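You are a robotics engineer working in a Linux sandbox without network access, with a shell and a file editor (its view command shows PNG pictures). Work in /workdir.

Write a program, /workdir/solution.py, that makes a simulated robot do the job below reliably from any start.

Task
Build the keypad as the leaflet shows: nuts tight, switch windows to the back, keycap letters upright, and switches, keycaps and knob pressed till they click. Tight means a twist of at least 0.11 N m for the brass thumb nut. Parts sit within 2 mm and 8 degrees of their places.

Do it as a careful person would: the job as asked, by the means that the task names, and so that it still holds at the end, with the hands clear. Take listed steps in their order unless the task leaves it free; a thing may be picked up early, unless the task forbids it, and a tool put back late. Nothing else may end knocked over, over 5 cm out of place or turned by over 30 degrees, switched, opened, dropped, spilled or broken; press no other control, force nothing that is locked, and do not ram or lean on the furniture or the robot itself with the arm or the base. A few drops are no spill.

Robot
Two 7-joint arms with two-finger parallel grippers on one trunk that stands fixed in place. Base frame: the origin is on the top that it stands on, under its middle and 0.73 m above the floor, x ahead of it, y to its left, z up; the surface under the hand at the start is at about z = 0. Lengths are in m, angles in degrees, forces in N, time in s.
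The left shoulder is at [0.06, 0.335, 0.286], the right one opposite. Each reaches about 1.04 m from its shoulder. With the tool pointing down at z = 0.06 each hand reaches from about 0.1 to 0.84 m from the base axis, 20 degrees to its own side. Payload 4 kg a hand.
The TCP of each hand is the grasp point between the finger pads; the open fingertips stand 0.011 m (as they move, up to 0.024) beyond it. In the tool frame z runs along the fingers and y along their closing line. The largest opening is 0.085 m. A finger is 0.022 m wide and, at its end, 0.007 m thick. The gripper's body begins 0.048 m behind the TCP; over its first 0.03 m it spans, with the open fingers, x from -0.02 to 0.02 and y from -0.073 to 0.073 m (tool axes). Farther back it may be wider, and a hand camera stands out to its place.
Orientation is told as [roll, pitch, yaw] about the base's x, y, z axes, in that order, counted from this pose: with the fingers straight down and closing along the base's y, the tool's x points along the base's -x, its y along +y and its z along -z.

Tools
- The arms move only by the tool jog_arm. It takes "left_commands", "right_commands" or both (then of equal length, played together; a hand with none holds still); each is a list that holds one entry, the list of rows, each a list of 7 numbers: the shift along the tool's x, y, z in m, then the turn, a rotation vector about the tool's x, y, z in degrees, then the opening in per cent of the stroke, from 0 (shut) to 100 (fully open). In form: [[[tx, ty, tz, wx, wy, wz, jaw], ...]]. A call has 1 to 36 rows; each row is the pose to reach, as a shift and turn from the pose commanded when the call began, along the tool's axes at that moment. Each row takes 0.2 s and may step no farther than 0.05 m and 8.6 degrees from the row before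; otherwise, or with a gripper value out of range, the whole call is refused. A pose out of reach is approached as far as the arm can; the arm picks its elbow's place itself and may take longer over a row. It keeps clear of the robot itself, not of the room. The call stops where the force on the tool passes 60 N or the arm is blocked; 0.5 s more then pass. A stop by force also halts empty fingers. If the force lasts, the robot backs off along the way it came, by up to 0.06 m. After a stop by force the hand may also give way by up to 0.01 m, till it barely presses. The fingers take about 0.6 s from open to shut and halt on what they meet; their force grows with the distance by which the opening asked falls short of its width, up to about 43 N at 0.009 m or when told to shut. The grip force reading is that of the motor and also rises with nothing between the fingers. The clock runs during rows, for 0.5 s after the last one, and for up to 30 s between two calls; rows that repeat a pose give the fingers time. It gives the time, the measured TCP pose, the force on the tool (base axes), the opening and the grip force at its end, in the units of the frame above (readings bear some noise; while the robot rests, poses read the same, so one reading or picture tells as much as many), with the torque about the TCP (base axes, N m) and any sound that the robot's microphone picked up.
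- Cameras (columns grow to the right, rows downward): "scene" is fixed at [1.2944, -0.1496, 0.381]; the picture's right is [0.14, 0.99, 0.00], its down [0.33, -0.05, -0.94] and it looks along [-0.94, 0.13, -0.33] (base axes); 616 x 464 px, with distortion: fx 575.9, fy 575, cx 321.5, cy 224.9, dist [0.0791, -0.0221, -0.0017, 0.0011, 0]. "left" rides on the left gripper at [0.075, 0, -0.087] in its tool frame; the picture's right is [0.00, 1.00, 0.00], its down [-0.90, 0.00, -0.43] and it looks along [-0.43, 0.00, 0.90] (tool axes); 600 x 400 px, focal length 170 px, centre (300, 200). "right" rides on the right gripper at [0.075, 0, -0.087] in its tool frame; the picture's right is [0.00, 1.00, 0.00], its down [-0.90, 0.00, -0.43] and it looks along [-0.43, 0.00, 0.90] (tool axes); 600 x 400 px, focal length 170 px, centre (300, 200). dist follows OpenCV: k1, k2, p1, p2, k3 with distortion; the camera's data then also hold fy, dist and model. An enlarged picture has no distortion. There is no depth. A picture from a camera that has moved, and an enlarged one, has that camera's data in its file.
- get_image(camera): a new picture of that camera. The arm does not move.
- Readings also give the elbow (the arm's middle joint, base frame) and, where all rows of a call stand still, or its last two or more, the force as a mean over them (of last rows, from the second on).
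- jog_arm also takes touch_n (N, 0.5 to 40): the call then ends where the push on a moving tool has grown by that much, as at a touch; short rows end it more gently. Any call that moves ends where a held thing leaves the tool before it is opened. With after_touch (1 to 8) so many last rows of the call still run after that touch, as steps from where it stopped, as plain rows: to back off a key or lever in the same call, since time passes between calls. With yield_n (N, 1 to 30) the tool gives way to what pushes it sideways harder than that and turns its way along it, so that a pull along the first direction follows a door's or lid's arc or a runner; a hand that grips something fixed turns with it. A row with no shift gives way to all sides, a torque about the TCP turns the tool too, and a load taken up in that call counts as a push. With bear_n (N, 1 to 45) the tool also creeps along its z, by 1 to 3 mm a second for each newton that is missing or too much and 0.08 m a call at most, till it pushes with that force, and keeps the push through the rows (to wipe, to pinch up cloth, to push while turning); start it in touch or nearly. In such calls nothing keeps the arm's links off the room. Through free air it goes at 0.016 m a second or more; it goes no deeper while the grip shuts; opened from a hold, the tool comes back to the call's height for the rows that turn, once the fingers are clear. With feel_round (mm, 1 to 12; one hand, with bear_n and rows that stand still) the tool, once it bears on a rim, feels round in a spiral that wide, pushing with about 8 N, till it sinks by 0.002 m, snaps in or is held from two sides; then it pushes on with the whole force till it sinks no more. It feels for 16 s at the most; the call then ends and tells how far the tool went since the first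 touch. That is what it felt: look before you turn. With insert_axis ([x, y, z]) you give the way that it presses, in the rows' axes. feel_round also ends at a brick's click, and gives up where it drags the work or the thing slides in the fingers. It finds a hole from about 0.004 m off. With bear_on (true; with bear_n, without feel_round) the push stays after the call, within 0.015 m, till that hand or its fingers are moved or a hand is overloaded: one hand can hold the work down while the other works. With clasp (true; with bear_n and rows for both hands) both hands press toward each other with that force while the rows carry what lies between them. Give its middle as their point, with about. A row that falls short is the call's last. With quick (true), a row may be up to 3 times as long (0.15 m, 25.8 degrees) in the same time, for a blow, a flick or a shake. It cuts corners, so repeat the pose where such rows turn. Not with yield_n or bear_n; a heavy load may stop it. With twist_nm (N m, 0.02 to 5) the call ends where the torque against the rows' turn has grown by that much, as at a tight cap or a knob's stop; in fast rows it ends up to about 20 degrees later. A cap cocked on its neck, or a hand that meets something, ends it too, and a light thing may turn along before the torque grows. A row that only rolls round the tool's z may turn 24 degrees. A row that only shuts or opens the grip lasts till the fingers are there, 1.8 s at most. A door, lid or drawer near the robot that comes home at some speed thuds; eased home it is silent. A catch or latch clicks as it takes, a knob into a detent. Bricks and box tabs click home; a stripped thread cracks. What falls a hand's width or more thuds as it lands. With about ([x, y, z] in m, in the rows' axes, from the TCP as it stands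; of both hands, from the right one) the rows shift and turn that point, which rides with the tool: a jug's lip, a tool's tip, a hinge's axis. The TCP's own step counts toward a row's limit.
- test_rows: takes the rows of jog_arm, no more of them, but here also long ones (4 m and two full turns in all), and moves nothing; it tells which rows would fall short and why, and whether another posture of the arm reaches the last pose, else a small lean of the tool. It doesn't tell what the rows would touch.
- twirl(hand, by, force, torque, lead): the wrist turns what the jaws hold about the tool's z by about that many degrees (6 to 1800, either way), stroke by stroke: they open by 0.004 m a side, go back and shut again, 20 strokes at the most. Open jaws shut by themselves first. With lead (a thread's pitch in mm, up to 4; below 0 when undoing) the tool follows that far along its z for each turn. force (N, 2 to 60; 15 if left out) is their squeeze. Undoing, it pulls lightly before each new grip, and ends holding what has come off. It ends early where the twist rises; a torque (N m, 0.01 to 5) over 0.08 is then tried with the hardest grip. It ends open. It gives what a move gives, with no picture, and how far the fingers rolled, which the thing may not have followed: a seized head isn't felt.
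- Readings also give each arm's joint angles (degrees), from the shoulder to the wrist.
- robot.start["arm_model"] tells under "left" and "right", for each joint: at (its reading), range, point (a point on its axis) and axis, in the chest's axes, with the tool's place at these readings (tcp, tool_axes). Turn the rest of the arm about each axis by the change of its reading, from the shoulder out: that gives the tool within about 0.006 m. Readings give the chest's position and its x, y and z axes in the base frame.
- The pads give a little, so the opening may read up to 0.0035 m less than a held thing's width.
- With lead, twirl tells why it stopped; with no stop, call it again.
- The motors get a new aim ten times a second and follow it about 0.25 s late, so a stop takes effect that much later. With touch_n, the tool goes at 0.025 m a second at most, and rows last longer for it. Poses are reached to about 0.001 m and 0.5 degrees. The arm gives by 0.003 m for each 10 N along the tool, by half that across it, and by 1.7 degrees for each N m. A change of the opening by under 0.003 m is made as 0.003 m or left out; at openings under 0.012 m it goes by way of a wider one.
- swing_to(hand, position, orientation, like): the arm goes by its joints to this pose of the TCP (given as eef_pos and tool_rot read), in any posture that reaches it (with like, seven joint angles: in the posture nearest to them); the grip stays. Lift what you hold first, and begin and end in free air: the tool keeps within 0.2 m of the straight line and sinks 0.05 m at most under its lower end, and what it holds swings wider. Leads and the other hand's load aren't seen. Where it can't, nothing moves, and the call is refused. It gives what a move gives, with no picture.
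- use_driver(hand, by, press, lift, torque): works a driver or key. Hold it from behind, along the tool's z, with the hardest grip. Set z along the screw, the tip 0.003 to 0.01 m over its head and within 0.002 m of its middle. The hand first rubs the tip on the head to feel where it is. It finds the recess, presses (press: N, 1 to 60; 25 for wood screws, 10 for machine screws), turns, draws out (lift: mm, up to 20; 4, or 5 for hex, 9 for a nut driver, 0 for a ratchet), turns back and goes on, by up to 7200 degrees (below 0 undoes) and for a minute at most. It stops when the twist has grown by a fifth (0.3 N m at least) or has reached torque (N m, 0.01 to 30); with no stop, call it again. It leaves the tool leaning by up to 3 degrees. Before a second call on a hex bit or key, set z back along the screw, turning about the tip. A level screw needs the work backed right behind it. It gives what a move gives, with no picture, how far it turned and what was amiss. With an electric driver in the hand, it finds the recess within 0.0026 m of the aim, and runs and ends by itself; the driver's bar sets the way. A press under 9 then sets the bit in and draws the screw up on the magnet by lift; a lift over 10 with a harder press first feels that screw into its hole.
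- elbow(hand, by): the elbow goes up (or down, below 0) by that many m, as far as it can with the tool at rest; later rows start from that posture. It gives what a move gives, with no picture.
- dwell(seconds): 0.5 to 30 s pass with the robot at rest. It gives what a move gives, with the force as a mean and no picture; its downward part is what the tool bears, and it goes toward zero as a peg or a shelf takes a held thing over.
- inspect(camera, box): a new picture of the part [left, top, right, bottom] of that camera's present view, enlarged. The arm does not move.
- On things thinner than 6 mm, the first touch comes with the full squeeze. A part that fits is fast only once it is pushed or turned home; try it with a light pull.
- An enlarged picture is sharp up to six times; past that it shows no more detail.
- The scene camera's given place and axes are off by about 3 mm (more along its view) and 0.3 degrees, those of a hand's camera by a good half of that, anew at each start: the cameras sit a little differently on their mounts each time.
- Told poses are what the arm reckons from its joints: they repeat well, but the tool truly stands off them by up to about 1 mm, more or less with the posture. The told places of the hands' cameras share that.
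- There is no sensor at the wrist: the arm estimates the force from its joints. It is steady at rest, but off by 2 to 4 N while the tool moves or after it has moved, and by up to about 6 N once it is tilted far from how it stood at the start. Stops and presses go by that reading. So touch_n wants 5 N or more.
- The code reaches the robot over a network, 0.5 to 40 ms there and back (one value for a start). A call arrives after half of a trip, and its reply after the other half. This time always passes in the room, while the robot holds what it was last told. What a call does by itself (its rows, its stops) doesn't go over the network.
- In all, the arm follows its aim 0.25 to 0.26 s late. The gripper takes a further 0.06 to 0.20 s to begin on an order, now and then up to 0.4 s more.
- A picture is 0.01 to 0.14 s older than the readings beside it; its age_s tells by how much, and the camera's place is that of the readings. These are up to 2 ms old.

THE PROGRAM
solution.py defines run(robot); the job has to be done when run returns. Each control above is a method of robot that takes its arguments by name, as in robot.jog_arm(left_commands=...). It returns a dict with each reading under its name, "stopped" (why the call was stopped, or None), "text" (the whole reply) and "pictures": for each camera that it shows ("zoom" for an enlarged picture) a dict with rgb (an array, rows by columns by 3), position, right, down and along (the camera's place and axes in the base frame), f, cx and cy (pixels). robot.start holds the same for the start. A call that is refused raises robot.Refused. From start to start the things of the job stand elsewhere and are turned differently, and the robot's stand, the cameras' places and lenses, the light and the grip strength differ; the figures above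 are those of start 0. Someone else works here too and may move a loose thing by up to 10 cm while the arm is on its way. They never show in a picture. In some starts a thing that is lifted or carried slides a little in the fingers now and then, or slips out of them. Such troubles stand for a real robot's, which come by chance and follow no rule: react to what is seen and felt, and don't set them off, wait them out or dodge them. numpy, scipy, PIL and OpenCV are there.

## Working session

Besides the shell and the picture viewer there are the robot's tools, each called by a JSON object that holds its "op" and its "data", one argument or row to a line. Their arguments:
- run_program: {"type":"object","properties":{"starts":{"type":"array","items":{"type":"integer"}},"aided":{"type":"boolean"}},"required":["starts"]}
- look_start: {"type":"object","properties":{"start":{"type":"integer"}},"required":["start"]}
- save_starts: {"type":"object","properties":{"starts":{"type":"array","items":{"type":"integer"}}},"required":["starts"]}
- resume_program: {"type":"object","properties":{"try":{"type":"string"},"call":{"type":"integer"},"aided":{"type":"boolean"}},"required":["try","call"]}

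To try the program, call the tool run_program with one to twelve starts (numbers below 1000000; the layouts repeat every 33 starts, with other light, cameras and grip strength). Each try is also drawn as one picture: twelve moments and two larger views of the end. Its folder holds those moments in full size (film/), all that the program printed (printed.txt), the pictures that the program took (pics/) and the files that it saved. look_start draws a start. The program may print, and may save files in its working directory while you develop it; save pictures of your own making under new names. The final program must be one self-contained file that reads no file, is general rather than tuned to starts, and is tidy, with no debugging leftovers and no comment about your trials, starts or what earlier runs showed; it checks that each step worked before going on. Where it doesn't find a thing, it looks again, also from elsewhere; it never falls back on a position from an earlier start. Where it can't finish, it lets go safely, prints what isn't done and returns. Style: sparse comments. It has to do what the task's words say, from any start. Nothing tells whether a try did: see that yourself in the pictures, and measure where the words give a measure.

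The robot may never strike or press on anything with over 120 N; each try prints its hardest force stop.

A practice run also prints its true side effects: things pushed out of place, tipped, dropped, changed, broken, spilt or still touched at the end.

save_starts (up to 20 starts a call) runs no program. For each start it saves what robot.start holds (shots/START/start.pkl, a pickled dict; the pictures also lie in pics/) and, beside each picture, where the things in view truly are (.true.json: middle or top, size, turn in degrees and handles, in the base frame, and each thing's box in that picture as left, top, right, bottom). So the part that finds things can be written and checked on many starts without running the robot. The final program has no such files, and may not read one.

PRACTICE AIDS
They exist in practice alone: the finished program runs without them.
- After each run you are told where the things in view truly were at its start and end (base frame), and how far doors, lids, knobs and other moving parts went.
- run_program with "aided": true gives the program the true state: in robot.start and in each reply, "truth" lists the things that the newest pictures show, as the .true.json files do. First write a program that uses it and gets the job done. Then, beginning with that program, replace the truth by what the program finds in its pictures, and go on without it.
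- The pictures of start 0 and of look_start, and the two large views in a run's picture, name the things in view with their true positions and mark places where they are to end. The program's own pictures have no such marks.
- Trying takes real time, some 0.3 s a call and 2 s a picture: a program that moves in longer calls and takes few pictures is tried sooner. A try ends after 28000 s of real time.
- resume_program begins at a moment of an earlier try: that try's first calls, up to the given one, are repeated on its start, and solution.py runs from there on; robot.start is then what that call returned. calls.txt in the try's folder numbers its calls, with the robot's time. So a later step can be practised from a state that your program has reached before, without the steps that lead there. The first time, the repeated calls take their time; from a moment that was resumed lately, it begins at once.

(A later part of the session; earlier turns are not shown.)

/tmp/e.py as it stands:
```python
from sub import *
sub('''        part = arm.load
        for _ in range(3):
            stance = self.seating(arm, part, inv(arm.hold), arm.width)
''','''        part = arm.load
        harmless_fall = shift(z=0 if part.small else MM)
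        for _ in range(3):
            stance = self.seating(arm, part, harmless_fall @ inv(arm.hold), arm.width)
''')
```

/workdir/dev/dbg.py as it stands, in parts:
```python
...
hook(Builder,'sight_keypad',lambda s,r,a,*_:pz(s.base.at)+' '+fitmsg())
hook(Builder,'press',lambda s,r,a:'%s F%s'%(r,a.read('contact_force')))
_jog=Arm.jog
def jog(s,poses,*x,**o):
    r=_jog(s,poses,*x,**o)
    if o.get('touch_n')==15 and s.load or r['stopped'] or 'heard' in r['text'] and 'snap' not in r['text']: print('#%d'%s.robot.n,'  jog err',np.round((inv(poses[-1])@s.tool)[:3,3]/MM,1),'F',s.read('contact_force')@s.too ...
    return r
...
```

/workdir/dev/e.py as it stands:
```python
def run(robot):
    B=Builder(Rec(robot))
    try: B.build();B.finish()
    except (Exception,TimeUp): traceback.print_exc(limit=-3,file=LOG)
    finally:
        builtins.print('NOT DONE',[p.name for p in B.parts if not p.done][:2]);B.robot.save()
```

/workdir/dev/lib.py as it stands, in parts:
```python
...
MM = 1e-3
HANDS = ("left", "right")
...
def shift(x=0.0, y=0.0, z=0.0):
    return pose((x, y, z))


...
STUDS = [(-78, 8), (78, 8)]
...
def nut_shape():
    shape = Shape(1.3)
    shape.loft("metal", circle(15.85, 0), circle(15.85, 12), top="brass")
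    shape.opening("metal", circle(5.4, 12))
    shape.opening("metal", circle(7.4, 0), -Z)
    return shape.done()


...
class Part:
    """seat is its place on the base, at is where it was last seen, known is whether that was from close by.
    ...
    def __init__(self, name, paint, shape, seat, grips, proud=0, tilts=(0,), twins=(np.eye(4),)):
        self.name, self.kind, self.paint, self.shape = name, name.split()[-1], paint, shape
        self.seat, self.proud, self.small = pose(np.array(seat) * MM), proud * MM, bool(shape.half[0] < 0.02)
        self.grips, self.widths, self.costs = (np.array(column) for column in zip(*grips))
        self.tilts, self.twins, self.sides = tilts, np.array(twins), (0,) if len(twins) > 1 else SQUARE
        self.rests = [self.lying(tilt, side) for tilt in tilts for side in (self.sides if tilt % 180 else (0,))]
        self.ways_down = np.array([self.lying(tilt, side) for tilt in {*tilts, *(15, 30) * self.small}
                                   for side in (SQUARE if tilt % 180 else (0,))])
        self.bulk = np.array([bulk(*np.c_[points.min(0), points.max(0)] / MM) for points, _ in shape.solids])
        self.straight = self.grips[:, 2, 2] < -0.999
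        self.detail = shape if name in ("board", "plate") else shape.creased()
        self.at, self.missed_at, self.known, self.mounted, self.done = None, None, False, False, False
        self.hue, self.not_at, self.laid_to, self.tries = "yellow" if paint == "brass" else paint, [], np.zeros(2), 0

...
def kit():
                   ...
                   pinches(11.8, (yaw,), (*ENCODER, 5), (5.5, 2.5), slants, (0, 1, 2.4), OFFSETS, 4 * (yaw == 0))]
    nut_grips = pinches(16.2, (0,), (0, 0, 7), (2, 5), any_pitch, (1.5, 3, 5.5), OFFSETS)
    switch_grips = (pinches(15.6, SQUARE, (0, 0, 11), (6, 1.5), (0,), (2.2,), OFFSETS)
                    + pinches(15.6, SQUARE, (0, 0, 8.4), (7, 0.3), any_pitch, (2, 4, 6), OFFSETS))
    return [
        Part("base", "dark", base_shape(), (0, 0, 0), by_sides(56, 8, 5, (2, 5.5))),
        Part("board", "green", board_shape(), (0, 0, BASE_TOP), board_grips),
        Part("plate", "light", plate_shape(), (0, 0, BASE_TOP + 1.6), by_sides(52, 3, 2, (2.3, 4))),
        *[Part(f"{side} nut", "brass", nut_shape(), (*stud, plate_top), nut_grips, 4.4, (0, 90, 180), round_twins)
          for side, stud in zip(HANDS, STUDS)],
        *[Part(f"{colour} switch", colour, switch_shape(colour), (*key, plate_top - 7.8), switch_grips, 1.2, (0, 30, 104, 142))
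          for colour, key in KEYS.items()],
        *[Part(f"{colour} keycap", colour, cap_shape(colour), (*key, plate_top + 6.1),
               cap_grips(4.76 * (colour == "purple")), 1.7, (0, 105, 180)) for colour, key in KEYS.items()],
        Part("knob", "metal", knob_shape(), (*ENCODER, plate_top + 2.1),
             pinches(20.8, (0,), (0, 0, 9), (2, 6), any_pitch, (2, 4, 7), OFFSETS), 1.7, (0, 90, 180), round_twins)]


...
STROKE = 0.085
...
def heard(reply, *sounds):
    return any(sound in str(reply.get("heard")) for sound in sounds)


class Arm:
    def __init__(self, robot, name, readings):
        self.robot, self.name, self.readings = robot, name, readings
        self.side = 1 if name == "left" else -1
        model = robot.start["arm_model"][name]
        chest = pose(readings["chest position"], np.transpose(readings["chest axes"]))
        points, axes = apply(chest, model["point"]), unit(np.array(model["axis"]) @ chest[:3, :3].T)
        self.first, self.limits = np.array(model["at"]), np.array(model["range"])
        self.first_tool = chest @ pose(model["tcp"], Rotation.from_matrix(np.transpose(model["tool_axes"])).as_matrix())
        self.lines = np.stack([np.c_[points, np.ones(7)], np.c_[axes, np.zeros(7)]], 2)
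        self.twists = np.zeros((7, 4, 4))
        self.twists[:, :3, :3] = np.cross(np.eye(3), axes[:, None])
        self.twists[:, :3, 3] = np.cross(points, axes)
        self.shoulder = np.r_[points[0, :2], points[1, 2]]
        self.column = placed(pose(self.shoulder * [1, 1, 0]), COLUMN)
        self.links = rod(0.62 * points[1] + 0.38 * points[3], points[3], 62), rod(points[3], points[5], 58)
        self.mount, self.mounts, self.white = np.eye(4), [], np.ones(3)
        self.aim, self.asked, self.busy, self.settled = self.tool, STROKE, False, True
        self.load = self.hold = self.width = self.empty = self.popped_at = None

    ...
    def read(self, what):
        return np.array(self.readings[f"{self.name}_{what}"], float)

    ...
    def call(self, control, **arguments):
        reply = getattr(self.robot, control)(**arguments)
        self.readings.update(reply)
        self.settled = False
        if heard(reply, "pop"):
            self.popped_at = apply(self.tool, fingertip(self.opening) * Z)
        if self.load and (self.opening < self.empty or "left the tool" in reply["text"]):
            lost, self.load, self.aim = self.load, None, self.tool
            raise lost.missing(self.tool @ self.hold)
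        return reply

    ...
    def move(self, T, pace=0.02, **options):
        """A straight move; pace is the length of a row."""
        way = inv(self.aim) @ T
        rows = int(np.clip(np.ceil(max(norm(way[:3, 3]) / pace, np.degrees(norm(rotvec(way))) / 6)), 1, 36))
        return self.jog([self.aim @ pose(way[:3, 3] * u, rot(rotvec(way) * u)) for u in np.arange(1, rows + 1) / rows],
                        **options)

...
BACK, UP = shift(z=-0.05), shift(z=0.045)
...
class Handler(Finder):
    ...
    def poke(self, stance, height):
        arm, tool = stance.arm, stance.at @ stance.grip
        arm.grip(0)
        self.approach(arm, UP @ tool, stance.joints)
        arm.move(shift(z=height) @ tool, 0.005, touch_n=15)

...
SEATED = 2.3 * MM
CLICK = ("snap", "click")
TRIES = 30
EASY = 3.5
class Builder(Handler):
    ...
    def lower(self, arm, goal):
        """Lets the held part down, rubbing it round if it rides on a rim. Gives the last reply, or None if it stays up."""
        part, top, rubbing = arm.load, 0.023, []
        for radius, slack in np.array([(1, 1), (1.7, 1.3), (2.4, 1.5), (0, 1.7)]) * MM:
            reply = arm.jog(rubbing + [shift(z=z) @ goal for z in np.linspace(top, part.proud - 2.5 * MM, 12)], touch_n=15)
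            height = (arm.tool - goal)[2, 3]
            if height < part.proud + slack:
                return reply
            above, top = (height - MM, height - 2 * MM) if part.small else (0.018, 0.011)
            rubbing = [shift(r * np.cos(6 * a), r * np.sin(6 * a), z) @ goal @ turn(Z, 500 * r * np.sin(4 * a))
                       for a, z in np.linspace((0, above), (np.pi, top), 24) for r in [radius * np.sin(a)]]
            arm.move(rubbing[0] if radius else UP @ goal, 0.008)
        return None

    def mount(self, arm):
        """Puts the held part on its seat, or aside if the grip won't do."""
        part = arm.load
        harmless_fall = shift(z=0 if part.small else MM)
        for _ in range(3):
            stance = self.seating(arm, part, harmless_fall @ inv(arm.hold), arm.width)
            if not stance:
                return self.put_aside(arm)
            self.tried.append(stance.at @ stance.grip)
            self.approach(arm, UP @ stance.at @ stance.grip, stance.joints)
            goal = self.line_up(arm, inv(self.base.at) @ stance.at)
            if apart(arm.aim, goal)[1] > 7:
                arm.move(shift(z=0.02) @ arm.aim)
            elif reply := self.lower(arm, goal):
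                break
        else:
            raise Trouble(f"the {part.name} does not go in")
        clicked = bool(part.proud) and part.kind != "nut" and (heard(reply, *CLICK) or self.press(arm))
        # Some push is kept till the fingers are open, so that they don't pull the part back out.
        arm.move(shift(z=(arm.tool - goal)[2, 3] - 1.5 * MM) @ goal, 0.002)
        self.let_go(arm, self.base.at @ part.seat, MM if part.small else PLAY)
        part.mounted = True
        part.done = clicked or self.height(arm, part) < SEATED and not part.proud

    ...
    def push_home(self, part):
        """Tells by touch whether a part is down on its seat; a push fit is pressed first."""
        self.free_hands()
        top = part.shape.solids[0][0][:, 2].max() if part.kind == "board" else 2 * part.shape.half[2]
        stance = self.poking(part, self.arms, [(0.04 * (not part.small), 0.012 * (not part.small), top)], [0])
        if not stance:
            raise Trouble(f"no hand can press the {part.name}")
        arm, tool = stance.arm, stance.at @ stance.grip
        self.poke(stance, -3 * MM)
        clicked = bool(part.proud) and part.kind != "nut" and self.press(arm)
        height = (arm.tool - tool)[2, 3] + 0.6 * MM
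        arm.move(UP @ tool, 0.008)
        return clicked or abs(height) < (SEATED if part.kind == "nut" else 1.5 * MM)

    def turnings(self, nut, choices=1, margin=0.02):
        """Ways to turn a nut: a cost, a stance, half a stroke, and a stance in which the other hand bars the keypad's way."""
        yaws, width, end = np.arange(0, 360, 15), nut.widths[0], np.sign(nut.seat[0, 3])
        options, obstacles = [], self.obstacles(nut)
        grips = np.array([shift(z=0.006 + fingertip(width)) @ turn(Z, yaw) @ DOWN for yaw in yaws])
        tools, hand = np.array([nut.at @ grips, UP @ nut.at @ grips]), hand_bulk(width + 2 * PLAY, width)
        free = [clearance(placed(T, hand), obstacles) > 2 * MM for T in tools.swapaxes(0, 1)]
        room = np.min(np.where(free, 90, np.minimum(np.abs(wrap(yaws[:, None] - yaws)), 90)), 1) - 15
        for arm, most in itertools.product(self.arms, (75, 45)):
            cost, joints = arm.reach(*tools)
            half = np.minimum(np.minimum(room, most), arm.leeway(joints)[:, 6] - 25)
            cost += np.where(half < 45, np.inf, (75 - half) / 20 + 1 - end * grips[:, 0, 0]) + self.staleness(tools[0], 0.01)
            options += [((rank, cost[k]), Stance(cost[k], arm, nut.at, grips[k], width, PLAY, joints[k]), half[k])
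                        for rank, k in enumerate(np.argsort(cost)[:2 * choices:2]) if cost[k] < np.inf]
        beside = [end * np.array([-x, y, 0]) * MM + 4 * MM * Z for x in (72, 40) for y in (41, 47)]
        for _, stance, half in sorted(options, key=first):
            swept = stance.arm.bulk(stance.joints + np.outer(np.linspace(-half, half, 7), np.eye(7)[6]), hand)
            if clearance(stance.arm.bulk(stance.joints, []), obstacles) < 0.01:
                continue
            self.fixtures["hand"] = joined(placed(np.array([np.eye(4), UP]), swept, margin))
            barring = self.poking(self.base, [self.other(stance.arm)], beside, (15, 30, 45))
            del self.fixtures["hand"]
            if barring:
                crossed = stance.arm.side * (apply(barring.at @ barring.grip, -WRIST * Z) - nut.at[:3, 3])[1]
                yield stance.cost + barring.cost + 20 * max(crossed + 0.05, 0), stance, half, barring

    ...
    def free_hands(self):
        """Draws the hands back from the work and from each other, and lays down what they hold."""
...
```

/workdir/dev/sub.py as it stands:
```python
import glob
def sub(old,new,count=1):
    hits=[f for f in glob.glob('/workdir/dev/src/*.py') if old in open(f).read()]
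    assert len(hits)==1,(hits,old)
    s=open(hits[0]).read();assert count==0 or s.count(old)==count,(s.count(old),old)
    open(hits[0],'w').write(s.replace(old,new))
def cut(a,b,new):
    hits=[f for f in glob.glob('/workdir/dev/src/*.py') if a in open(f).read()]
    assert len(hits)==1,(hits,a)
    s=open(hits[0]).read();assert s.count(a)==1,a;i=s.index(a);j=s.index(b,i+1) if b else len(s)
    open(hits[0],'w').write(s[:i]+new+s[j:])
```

```bash
cd /workdir/dev; python3 - <<'P'
from sub import *
sub('''CLICK = ("snap", "click")
''','')
sub('''        self.aim, self.asked, self.busy, self.settled = self.tool, STROKE, False, True
''','''        self.aim, self.asked, self.busy, self.settled, self.clicked = self.tool, STROKE, False, True, False
''')
sub('''        self.settled = False
        if heard(reply, "pop"):''','''        self.settled = False
        self.clicked |= heard(reply, "snap", "click")
        if heard(reply, "pop"):''')
cut('''        """Lets the held part down, rubbing''','''            above, top =''','''        """Lets the held part down, rubbing it round if it rides on a rim; tells whether it went in."""
        part, top, rubbing, arm.clicked = arm.load, 0.023, [], False
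        for radius, slack in np.array([(1, 1), (1.7, 1.3), (2.4, 1.5), (0, 1.7)]) * MM:
            arm.jog(rubbing + [shift(z=z) @ goal for z in np.linspace(top, part.proud - 2.5 * MM, 12)], touch_n=15)
            height = (arm.tool - goal)[2, 3]
            if arm.clicked or height < part.proud + slack:
                return True
''')
sub('''            arm.move(rubbing[0] if radius else UP @ goal, 0.008)
        return None
''','''            arm.move(rubbing[0] if radius else UP @ goal, 0.008)
        return False
''')
sub('elif reply := self.lower(arm, goal):','elif self.lower(arm, goal):')
sub('''        clicked = bool(part.proud) and part.kind != "nut" and (heard(reply, *CLICK) or self.press(arm))
''','''        if part.snaps:
            self.press(arm)
''')
cut('''        part.mounted = True
        part.done = clicked''','''        self.free_hands()
        top =''','''        part.mounted, part.clicked = True, part.snaps and arm.clicked
        part.done = part.clicked or self.height(arm, part) < SEATED and not part.proud

    def press(self, arm):
        """Pushes down ever harder, till something has clicked."""
        for _ in range(9):
            if not arm.clicked and arm.read("contact_force")[2] < 46:
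                arm.move(shift(z=-3.5 * MM) @ arm.aim, 0.002)

    def push_home(self, part):
        """Tells by touch whether a part is down on its seat; a push fit is pressed first and must have clicked."""
''')
cut('''        self.poke(stance, -3 * MM)
        clicked =''','''    def turnings''','''        arm.clicked = False
        self.poke(stance, -3 * MM)
        if part.snaps:
            self.press(arm)
        down = abs((arm.tool - tool)[2, 3] + 0.6 * MM) < (SEATED if part.kind == "nut" else 1.5 * MM)
        arm.move(UP @ tool, 0.008)
        if not part.snaps:
            return down
        part.clicked = arm.clicked or part.clicked and down
        return part.clicked

''')
sub('''        self.at, self.missed_at, self.known, self.mounted, self.done = None, None, False, False, False
''','''        self.snaps = self.kind in ("switch", "keycap", "knob")
        self.at = self.missed_at = None
        self.known = self.mounted = self.clicked = self.done = False
''')
sub('''        *[Part(f"{side} nut", "brass", nut_shape(), (*stud, plate_top), nut_grips, 4.4, (0, 90, 180), round_twins)
          for side, stud in zip(HANDS, STUDS)],''','''        # The first nut may drag the plate round; about the right stud, the encoder in its window soon stops that.
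        *[Part(f"{side} nut", "brass", nut_shape(), (*stud, plate_top), nut_grips, 4.4, (0, 90, 180), round_twins)
          for side, stud in zip(HANDS[::-1], STUDS[::-1])],''')
P
grep -n "CLICK\|clicked" src/*.py; sed -i "s/hook(Builder,'press',lambda s,r,a:'%s F%s'%(r,/hook(Builder,'press',lambda s,r,a:'%s F%s'%(a.clicked,/" dbg.py; grep -n "'press'" dbg.py; grep -n "nut" src/4*.py src/25*.py; grep -n "heard\|press" fake.py fuzz.py | head
```

```text
src/15_parts.py:139:        self.known = self.mounted = self.clicked = self.done = False
src/30_arm.py:52:        self.aim, self.asked, self.busy, self.settled, self.clicked = self.tool, STROKE, False, True, False
src/30_arm.py:137:        self.clicked |= heard(reply, "snap", "click")
src/60_build.py:90:        part, top, rubbing, arm.clicked = arm.load, 0.023, [], False
src/60_build.py:94:            if arm.clicked or height < part.proud + slack:
src/60_build.py:124:        part.mounted, part.clicked = True, part.snaps and arm.clicked
src/60_build.py:125:        part.done = part.clicked or self.height(arm, part) < SEATED and not part.proud
src/60_build.py:128:        """Pushes down ever harder, till something has clicked."""
src/60_build.py:130:            if not arm.clicked and arm.read("contact_force")[2] < 46:
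src/60_build.py:134:        """Tells by touch whether a part is down on its seat; a push fit is pressed first and must have clicked."""
src/60_build.py:141:        arm.clicked = False
src/60_build.py:149:        part.clicked = arm.clicked or part.clicked and down
src/60_build.py:150:        return part.clicked
44:hook(Builder,'press',lambda s,r,a:'%s F%s'%(a.clicked,a.read('contact_force')))
fake.py:16:    a.readings[a.name+'_gripper_width']=a.width if a.load else a.asked;return dict(stopped=None,text='',heard='snap')
```

```bash
cd /workdir/dev; cat src/40_bench.py src/45_survey.py
```

```text
# ---------------------------------------------------------------- getting about

BACK, UP = shift(z=-0.05), shift(z=0.045)
LEANS = [(0, 0), (20, 0), (40, 0), (55, 0), (-20, 0), (-40, 70), (-40, -70)]
TABLE = bulk(3000, 3000, (-200, 0))
POST = joined([bulk(20, 20, (-40, 15), 32), bulk(0, 0, (0, 70), 45), bulk((-95, 76), 26, (85, 107), 6),
               bulk(0, 0, (0, 1500), 32)])


class Bench:
    """The arms, what is known to stand around them, and the ways in between."""

    def __init__(self, robot):
        self.robot = robot
        readings = dict(robot.start)
        self.arms = [Arm(robot, name, readings) for name in HANDS]
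        self.parts = kit()
        self.base = self.parts[0]
        self.fixtures = {"robot": joined(POST, *[arm.column for arm in self.arms])}
        self.area = np.array([(-0.1, -0.72), (1.05, 0.72)])
        self.spots, self.tried, self.dice = [], [], np.random.default_rng(0)

    def other(self, arm):
        return self.arms[arm is self.arms[0]]

    def fixed(self):
        return joined(*self.fixtures.values(), *[placed(part.at, part.bulk) for part in self.parts if part.mounted])

    def obstacles(self, without=None):
        parts = [placed(part.at, part.bulk) for part in self.parts if part.at is not None and part is not without]
        spots = [placed(pose(spot.point), bulk(6, 6, 6, 7)) for spot in self.spots if spot.strength > 0.4]
        return joined(TABLE, *self.fixtures.values(), *parts, *spots)

    def route(self, arm, goal, obstacles, detours=0):
        """Joint waypoints to the goal and the room that they sweep, or None. Detours are waypoints drawn by chance."""
        def raised(joints, height):
            T = arm.frames(joints)[7]
            lift, outward = max(height - T[2, 3], 0), (T[:3, 3] - arm.shoulder) * [1, 1, 0]
            return arm.follow(joints, pose(lift * (Z - unit(outward) * (norm(outward) - 0.4))) @ T)

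        def sweep(i, j):
            path = np.linspace(nodes[i], nodes[j], int(lengths[i, j] / 4))
            tcp = arm.frames(path)[7, :, :3, 3]
            if (norm(tcp - np.linspace(tcp[0], tcp[-1], len(tcp))).max() > 0.17
                    or tcp[:, 2].min() < tcp[[0, -1], 2].min() - 0.035):
                return None
            swept = arm.bulk(path)
            return swept if clearance(swept, obstacles) > (first_gap if i == 0 else 0.008) - 0.002 else None

        start = arm.joints
        first_gap = clearance(arm.bulk(start), obstacles, 0.008)
        nodes = [raised(joints, height) for height in (0.1, 0.17, 0.26, 0.36) for joints in (start, (start + goal) / 2, goal)]
        nodes += [arm.follow(joints, pose(0.07 * way + 0.03 * Z) @ arm.frames(joints)[7])
                  for way in (X, -X, Y, -Y) for joints in (start, goal)]
        nodes += [joints + (-out, -lift, 0, fold, 0, 0, 0) for joints in np.linspace(start, goal, 5)
                  for out, lift, fold in ((20, 8, 0), (50, 20, 0), (0, 15, 0), (0, 40, 0), (0, 45, 25))]
        nodes += [np.array([bearing, 8, 0, 98, 0, 74, joints[6]]) for bearing in (0, 30) for joints in (start, goal)]
        nodes += [self.dice.normal(self.dice.choice([start, goal, *nodes[:12]]), self.dice.uniform(8, 30)) for _ in range(detours)]
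        nodes = np.array([start, goal] + [joints for joints in nodes if arm.leeway(joints).min() > 3
                                          and clearance(arm.bulk(joints), obstacles) > 0.006])
        lengths = np.abs(nodes[:, None] - nodes).max(2) + norm(nodes[:, None, :4] - nodes[:, :4]) / 2 + 20
        checked = {}
        while True:
            before = dijkstra(lengths, indices=0, return_predecessors=True)[1]
            if before[1] < 0:
                return None
            chain = [1]
            while chain[0]:
                chain.insert(0, before[chain[0]])
            legs = list(zip(chain, chain[1:]))
            for leg in legs:
                if leg not in checked:
                    checked[leg] = sweep(*leg)
                if checked[leg] is None:
                    lengths[leg] = np.inf
                    break
            else:
                return nodes[chain[1:]], joined(*[checked[leg] for leg in legs])

    def park(self, arm, room):
        """Takes an arm up and out of the given room."""
        other = self.other(arm)
        obstacles = joined(self.obstacles(), other.bulk(other.joints))
        options = []
        for (lean, elbow, wrist), bearing in itertools.product(
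                ((8, 98, 74), (0, 85, 60), (-20, 100, 50), (28, 45, 102)), (-25, 0, -60, -90, 12, 25)):
            joints = np.array([bearing, lean, 0, elbow, 0, wrist, np.clip(arm.joints[6], -90, 90)])
            gap = clearance(arm.bulk(joints), room, 0.1)
            if gap > 0 and clearance(arm.bulk(joints), obstacles, 0.012) >= 0.012:
                options.append((np.abs(joints - arm.joints).max() / 4000 - gap, joints))
        for detours, (_, joints) in itertools.product((0, 100), sorted(options, key=first)):
            way = self.route(arm, joints, obstacles, detours)
            if way:
                return self.drive(arm, way[0])
        raise Trouble(f"the {arm.name} arm can't make way")

    def drive(self, arm, waypoints, T=None):
        for k, joints in enumerate(waypoints, 1):
            arm.swing(joints, T if k == len(waypoints) else None)

    def travel(self, arm, T, joints):
        """Brings the tool to a pose in free air, in about the given posture."""
        goal = arm.follow(joints, T)
        other = self.other(arm)
        obstacles = joined(self.obstacles(), placed(np.eye(4), other.bulk(other.joints), 5 * MM) if other.busy else [])
        way = arm.leeway(goal).min() > 1 and (self.route(arm, goal, obstacles) or self.route(arm, goal, obstacles, 100))
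        if not way:
            self.tried += [T, T @ inv(BACK), inv(UP) @ T] * 3
            raise Trouble(f"the {arm.name} arm has no free way")
        room = joined(way[1], placed(shift(z=-0.06), arm.bulk(goal)))
        if not other.busy and clearance(other.bulk(other.joints), room, 0.04) < 0.04:
            try:
                self.park(other, room)
            except Trouble:
                self.park(arm, other.bulk(other.joints))
                raise
        self.drive(arm, way[0], T)

    def staleness(self, tools, reach):
        """A cost for tool poses like those that have been tried in vain."""
        return sum(np.exp(-(norm(tools[..., :3, 3] - T[:3, 3]) / reach) ** 2
                          - 3 * np.sum((tools - T)[..., :3, :3] ** 2, (-1, -2))) for T in self.tried)

    def vantage(self, point, distance):
        """Takes a hand to where its camera faces a point, if it can from a new side; gives that arm."""
        options = []
        for arm in self.arms:
            across = unit(np.cross(point - arm.shoulder, Z))
            for (lean, skew), farther in itertools.product(LEANS, (0, 0.06, 0.14)):
                leaning = pose(point) @ turn(apply(turn(Z, skew), across), lean)
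                T = np.array([leaning @ turn(Z, yaw) @ DOWN @ shift(z=0.1 - distance - farther) for yaw in range(0, 360, 30)])
                cost, joints = arm.reach(T)
                cost += (np.abs(joints - arm.joints).max(1) / 60 + (abs(lean) + abs(skew)) / 12 + farther * 35
                         + 6 * self.staleness(T, 0.04))
                options += [(c, arm, t, q) for c, t, q in zip(cost, T, joints) if c < np.inf]
        obstacles = self.obstacles()
        for _, arm, T, joints in sorted(options, key=first):
            if clearance(arm.bulk(joints), obstacles, 0.02) >= 0.02:
                self.tried.append(T)
                self.travel(arm, T, joints)
                return arm
        raise Trouble("no hand can look there")
# ---------------------------------------------------------------- finding things

STATIONS = [((34, 0, 0, 95, 0, 85, 146), (45, 45)), ((22.5, 18, 0, 75, 0, 87, 67.5), (90,))]
LEVEL = (5, 5, 0.1, 0.03, 0.03, 5)


class Finder(Bench):
    def survey(self):
        """Looks the table over from high up."""
        arms, views = sorted(self.arms, key=lambda arm: arm.side * arm.tool[1, 3]), []
        fresh = "leaflet" not in self.fixtures
        for arm in arms if fresh else ():
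            arm.move(shift(z=0.36 - arm.aim[2, 3]) @ arm.aim, 0.03)
        for joints, rolls in STATIONS:
            for arm in arms:
                self.travel(arm, arm.frames(np.array(joints))[7], np.array(joints))
                arm.grip(STROKE)
            for arm, roll in itertools.product(arms, (0, *rolls)):
                if roll:
                    arm.roll(-arm.side * roll)
                if not arm.mounts:
                    arm.balance((0.25, 0, 0))
                if fresh:
                    arm.calibrate()
                views += [arm.picture(2, (column, 105)) for column in (150, 450)]
        if fresh:
            self.find_room(views)
        self.read_chart(views, self.area)

    def find_room(self, views):
        leaflet, score = Chart(views, 0.006, self.area).leaflet(self.fixtures["robot"])
        if score < 1.4 - 0.2 * self.base.tries:
            raise Trouble("the leaflet is not to be seen")
        wall = turn(Z, 90 * round(heading(leaflet) / 90))
        wall = wall @ shift(y=max(wall[:3, 1] @ leaflet[:3, 3] + WALL, self.arms[0].shoulder[1] + 0.09))
        self.fixtures.update(leaflet=placed(leaflet, LEAFLET, 3 * MM), wall=placed(wall, bulk(3000, (0, 500), (0, 2000))))
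        before = np.sort(apply(wall, [(-9, -9, 0), (9, 0, 0)])[:, :2], 0)
        self.area = Chart(views, 0, np.clip(self.area, *before)).table(self.tall())

    def tall(self):
        return joined(placed(np.eye(4), self.fixtures["robot"], -2 * MM), self.fixtures["leaflet"])

    def read_chart(self, views, area):
        """Places the large things that are not yet known, and lists the small ones in the area."""
        chart, tall = Chart(views, 0.013, area), self.tall()
        grey = chart.layer(lambda view: view.grey, tall)
        shade = grey / (cv2.medianBlur(np.uint8(np.nan_to_num(np.clip(grey, 0, 255), nan=128)), 121) + 1.0)
        dark = ramp(shade, 1, 0.35) * (chart.layer(lambda view: view.saturation) < 0.3)
        if "block" not in self.fixtures:
            found = [(score * agreement, placed(T, BLOCK)) for guess, score in chart.oblongs(dark, block_shape(), 0.3)
                     for T, agreement in [fit(block_shape(), guess, views, LEVEL, 8 * MM)]]
            self.fixtures["block"] = max(found, key=first)[1] if found else joined([])
            bars = [(1 / 3, *(np.c_[box[:2, 3] - box[3, :2], box[:2, 3] + box[3, :2]] / MM)) for box in REST]
            rest, score = chart.match(chart.layer(lambda view: view.likeness("wood"), tall), bars)
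            self.fixtures["rest"] = placed(rest, REST if score > 0.35 else [])
        dark[covered(chart.points, self.fixtures["block"], 4 * MM)] = 0
        layers = dark, chart.layer(lambda view: view.likeness("green"), tall), ramp(shade, 1.05, 1.25)
        for part, layer, least in zip(self.parts, layers, (0.22, 0.4, 0.4)):
            if part.at is None:
                found = [(score * agreement / 2 ** sum(norm(T[:2, 3] - point[:2]) < 0.04 for point in part.not_at), T)
                         for guess, score in chart.oblongs(layer, part.shape, least)
                         for agreement, T in [self.catch(part, self.put_down(part, guess), views)]]
                part.at, part.known = max(found, key=first)[1] if found else None, False
        low = Chart(views, 0.008, area)
        for paint in (*KEYS, "metal"):
            alike = {"red": ["dark"], "yellow": ["dark", "brass"], "metal": PAINTS}.get(paint, []) + [paint]
            hidden = [placed(part.at, part.bulk) for part in self.parts if part.at is not None and part.paint in alike]
            hidden = joined(tall, placed(np.eye(4), joined(self.fixtures["rest"] if "dark" in alike else [], *hidden), 3 * MM))
            self.note((chart if paint == "metal" else low).spots(paint, hidden))

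    def note(self, spots):
        for new in spots:
            same = [spot for spot in self.spots if spot.paint == new.paint and norm((spot.point - new.point)[:2]) < 0.008]
            self.spots = [spot for spot in self.spots if spot not in same] + [max([new] + same, key=lambda spot: spot.strength)]

    def slabs(self, part):
        """The things that the part may be lying on."""
        large = [p for p in self.parts[:3] if p.at is not None and p is not part and (part.small or p.mounted)]
        return joined(self.fixtures["block"], self.fixtures["rest"], *[placed(p.at, p.bulk[0]) for p in large])

    def levels(self, part, T, reach):
        middle = apply(T, part.shape.middle)
        levels = [0] + [box[2, 3] + box[3, 2] for box in self.slabs(part) if covered(middle, [box], reach)]
        if self.base.at is not None and norm((apply(self.base.at, part.seat[:3, 3]) - middle)[:2]) < 6 * MM:
            levels += [part.seat[2, 3] + part.proud] * self.parts[2].mounted
        return levels

    def put_down(self, part, T):
        return shift(z=max(self.levels(part, T, 0.045 * (part.kind == "plate"))) - part.foot(T)) @ T

    def refine(self, part, T, views):
        """Fits a loose part freely, then as lying squarely if that suits the pictures about as well."""
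        screens = [(p.shape, p.at) for p in self.parts if p is not part and p.at is not None and (p.known or p.mounted)
                   and norm(p.middle - T[:3, 3]) < p.shape.half[0] + part.shape.half[0] + 0.012]
        if part is self.base:
            return fit(part.detail, T, views, LEVEL, screens=screens)
        free, agreement = fit(part.shape, T, views, (6, 6, 8, 15, 15, 10), screens=screens)
        sunk = part.foot(free) < -MM
        for seed, most in ((free, 12 + 10 * sunk if part.small else 2.5), (T, 0.5 * part.known)):
            tip = min((swing(seed[:3, :3] @ rest[2, :3], Z) for rest in part.rests), key=norm)
            square = nudged(seed, np.r_[0, 0, 0, tip], part.shape.middle)
            drop = min((level - part.foot(square) for level in self.levels(part, seed, part.shape.half[0])), key=abs)
            if np.degrees(norm(tip)) < most and -6 * MM < drop < 16 * MM:
                sight = unit((views[-1].place - seed)[:3, 3])
                square, as_square = fit(part.shape, pose(drop * sight / sight[2]) @ square, views, LEVEL,
                                        MM if seed is free else 3 * MM, screens=screens)
                if as_square > agreement - (0.3 if sunk or part.small and seed is free and norm(tip) < 0.07 else 0.15):
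                    return square, as_square
        return free, agreement

    def catch(self, part, T, views):
        """Fits a large part from a rough guess."""
        spread = LEVEL if part is self.base else (9, 9, 9, 15, 6, 6)
        return self.refine(part, fit(part.shape, T, views, spread, 14 * MM, T[:3, :3])[0], views)[::-1]

    def locate(self, part, views):
        """Where a large part lies and which way round, or None if the pictures leave that in doubt."""
        found, steps = [], np.linspace(-15, 15, 21) * MM
        moves = np.array([flat(x, y, 0, yaw) for x in steps for y in steps for yaw in range(-6, 7)])
        for guess in (part.at, part.at @ turn(Z, 180)):
            fits = [max((self.catch(part, guess @ shift(x), views) for x in (0, -0.01, 0.01)), key=first)]
            poses = fits[0][1] @ moves
            fits += [self.refine(part, T, views)[::-1] for T in poses[np.argsort(contrast(part.shape, poses, views))[-12:]]]
            found.append(max(((agreement * contrast(part.shape, T[None], views)[0], agreement, T) for agreement, T in fits),
                             key=first))
        (second, *_), (best, agreement, T) = sorted(found, key=first)
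        return T if agreement > 0.55 and best > 1.2 * second else None

    def identify(self, candidates, point, view):
        """Which of the small parts lies near the point, and how; None if none does."""
        def rated(part, T):
            T, agreement = self.refine(part, T, [view])
            area, share = patches[part].rate(part.shape, T)
            return area * agreement * (1 + 0.1 * T[:2, 2] @ part.laid_to), min(agreement, share), part, T

        patches, found = {part: Patch(view, point, part.paint) for part in candidates}, []
        for upright in (True, False):
            for part in candidates:
                level = max(self.levels(part, pose(point), 0))
                leaning = [part.lying(tilt, side) for tilt in (40, 70) for side in part.sides]
                guesses = [flat(*point[:2], level, yaw) @ rest for rest in (part.rests[:1] if upright else leaning + part.rests[1:])
                           for yaw in range(0, 1 if len(part.twins) > 1 and abs(rest[2, 2]) > 0.99 else 360, 18)]
                found += [rated(part, T) for T in patches[part].likeliest(part.shape, guesses, 2 if upright else 8)]
            *_, part, T = max(found, key=first)
            turned = [read_letter(part, T, view)] if part.kind == "keycap" else [T @ turn(Z, side) for side in part.sides]
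            if len(part.twins) > 1:
                turned.insert(0, nudged(T, np.r_[0, 0, 0, np.pi * T[:3, 0]], part.shape.middle))
            _, quality, part, T = max((rated(part, T) for T in turned), key=first)
            if quality > (0.7 if upright else 0.56):
                return part, T
        return None

    def views(self, arm, part, T):
        if part.small:
            return [arm.look(apply(T, part.shape.middle))]
        return [arm.look(apply(T, part.shape.middle + x * X), 3.5) for x in (-0.07, 0, 0.07)]

    def find(self, part):
        """Looks for a loose part until it has been seen from close by."""
        if part.known or self.search(part):
            return
        (x0, y0), (x1, y1) = self.area
        last = [] if part.missed_at is None else [part.missed_at]
        grid = [np.array([x, y, 0]) for y in np.linspace(y0 + 0.15, y1 - 0.15, 4) for x in np.arange(0.18, x1 - 0.1, 0.3)]
        for place in last + [None] + last + grid:
            with suppress(Trouble):
                self.survey() if place is None else self.rummage(part, place)
            if self.search(part):
                return
        part.tries += 4
        raise Trouble(f"the {part.name} is not to be found")

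    def rummage(self, part, place):
        """Looks round a place. Where the part went missing, its paint counts even if it may be another thing's."""
        views = [self.vantage(place, 0.3).look(place, 1.8)]
        area = np.clip([place[:2] - 0.17, place[:2] + 0.17], *self.area)
        self.read_chart(views, area)
        if part.small and place is part.missed_at:
            keypad, seat = placed(self.base.at, self.base.bulk[0]), apply(self.base.at @ part.seat, part.shape.middle)
            points = [spot.point for level in (0.008, 0.03) for spot in Chart(views, level, area).spots(part.hue, self.tall())
                      if covered(spot.point, keypad) == (level > 0.01)]
            points += [seat] if norm(seat - place) < 0.04 else []
            self.note(Spot(point, part.hue, 0.3 - norm(point - place)) for point in points)

    def search(self, part):
        if part.small:
            for spot in sorted(self.spots, key=lambda spot: -spot.strength):
                if spot.paint == part.hue and spot in self.spots and not part.known:
                    self.study(spot)
        elif part.at is not None:
            T = None
            with suppress(Trouble):
                T = self.locate(part, self.views(self.vantage(part.middle, 0.24), part, part.at)[::2])
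            if T is None:
                part.not_at.append(part.middle)
                part.missed_at = part.middle
            else:
                part.not_at.clear()
            part.at, part.known = T, T is not None
        return part.known

    def study(self, spot):
        """Finds out from close by what a spot is."""
        paints = [spot.paint] + ["brass"] * (spot.paint == "yellow")
        loose = sorted((part for part in self.parts[3:] if part.paint in paints and not part.mounted), key=lambda p: p.known)
        try:
            view = self.vantage(spot.point, 0.19).look(spot.point)
        finally:
            self.spots.remove(spot)
        found = loose and self.identify(list({part.kind: part for part in loose[::-1]}.values()), spot.point, view)
        if found and not self.inside_keypad(*found):
            part, part.at = found
            part.known = True
            self.spots = [spot for spot in self.spots if norm((spot.point - part.middle)[:2]) > 0.012]

    def inside_keypad(self, part, T):
        mounted = [placed(p.at, p.bulk) for p in self.parts if p.mounted and (p.small or p is self.base)]
        return clearance(placed(pose(apply(T, part.shape.middle)), bulk(0, 0, 0)), joined(mounted[0][0], *mounted[1:])) < MM

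    def forget(self, part):
        """Has a loose part looked at anew before it is handled."""
        part.missed_at, part.laid_to, part.known = part.middle, part.at[:2, 2], False
        if part.small:
            self.spots.append(Spot(part.middle, part.hue, 9))
            part.at = None

    def compare(self, arm, part):
        """The part's pose in a fresh look at where it should be, and how well the pictures bear that out."""
        views = self.views(arm, part, part.at)
        for box in self.slabs(part) if part.small else ():
            ends = apply(inv(box), [part.middle, views[0].place[:3, 3]])
            if not np.any((ends.min(0) > box[3, :3]) | (ends.max(0) < -box[3, :3])):
                views[0].cover(hull(box))
        T, quality = self.refine(part, part.at, views)
        if part.small:
            quality = min(quality, Patch(views[0], part.middle, part.paint).rate(part.shape, T)[1])
        return T, quality

    def review(self, arm, part):
        """Checks that a loose part still lies where it was seen. If it was found there anew, a poor view doesn't count."""
        T, quality = self.compare(arm, part)
        if quality > 0.55:
            part.at = T
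        elif not part.found_anew:
            raise part.missing(part.at)
```

```bash
cd /workdir/dev; bash build.sh rec.py dbg.py case.py e.py; cp -r src snap/src47; python3 -m pyflakes lib.py 2>/dev/null | head; wc -l ../solution.py
```

```text
2231 ../solution.py
```

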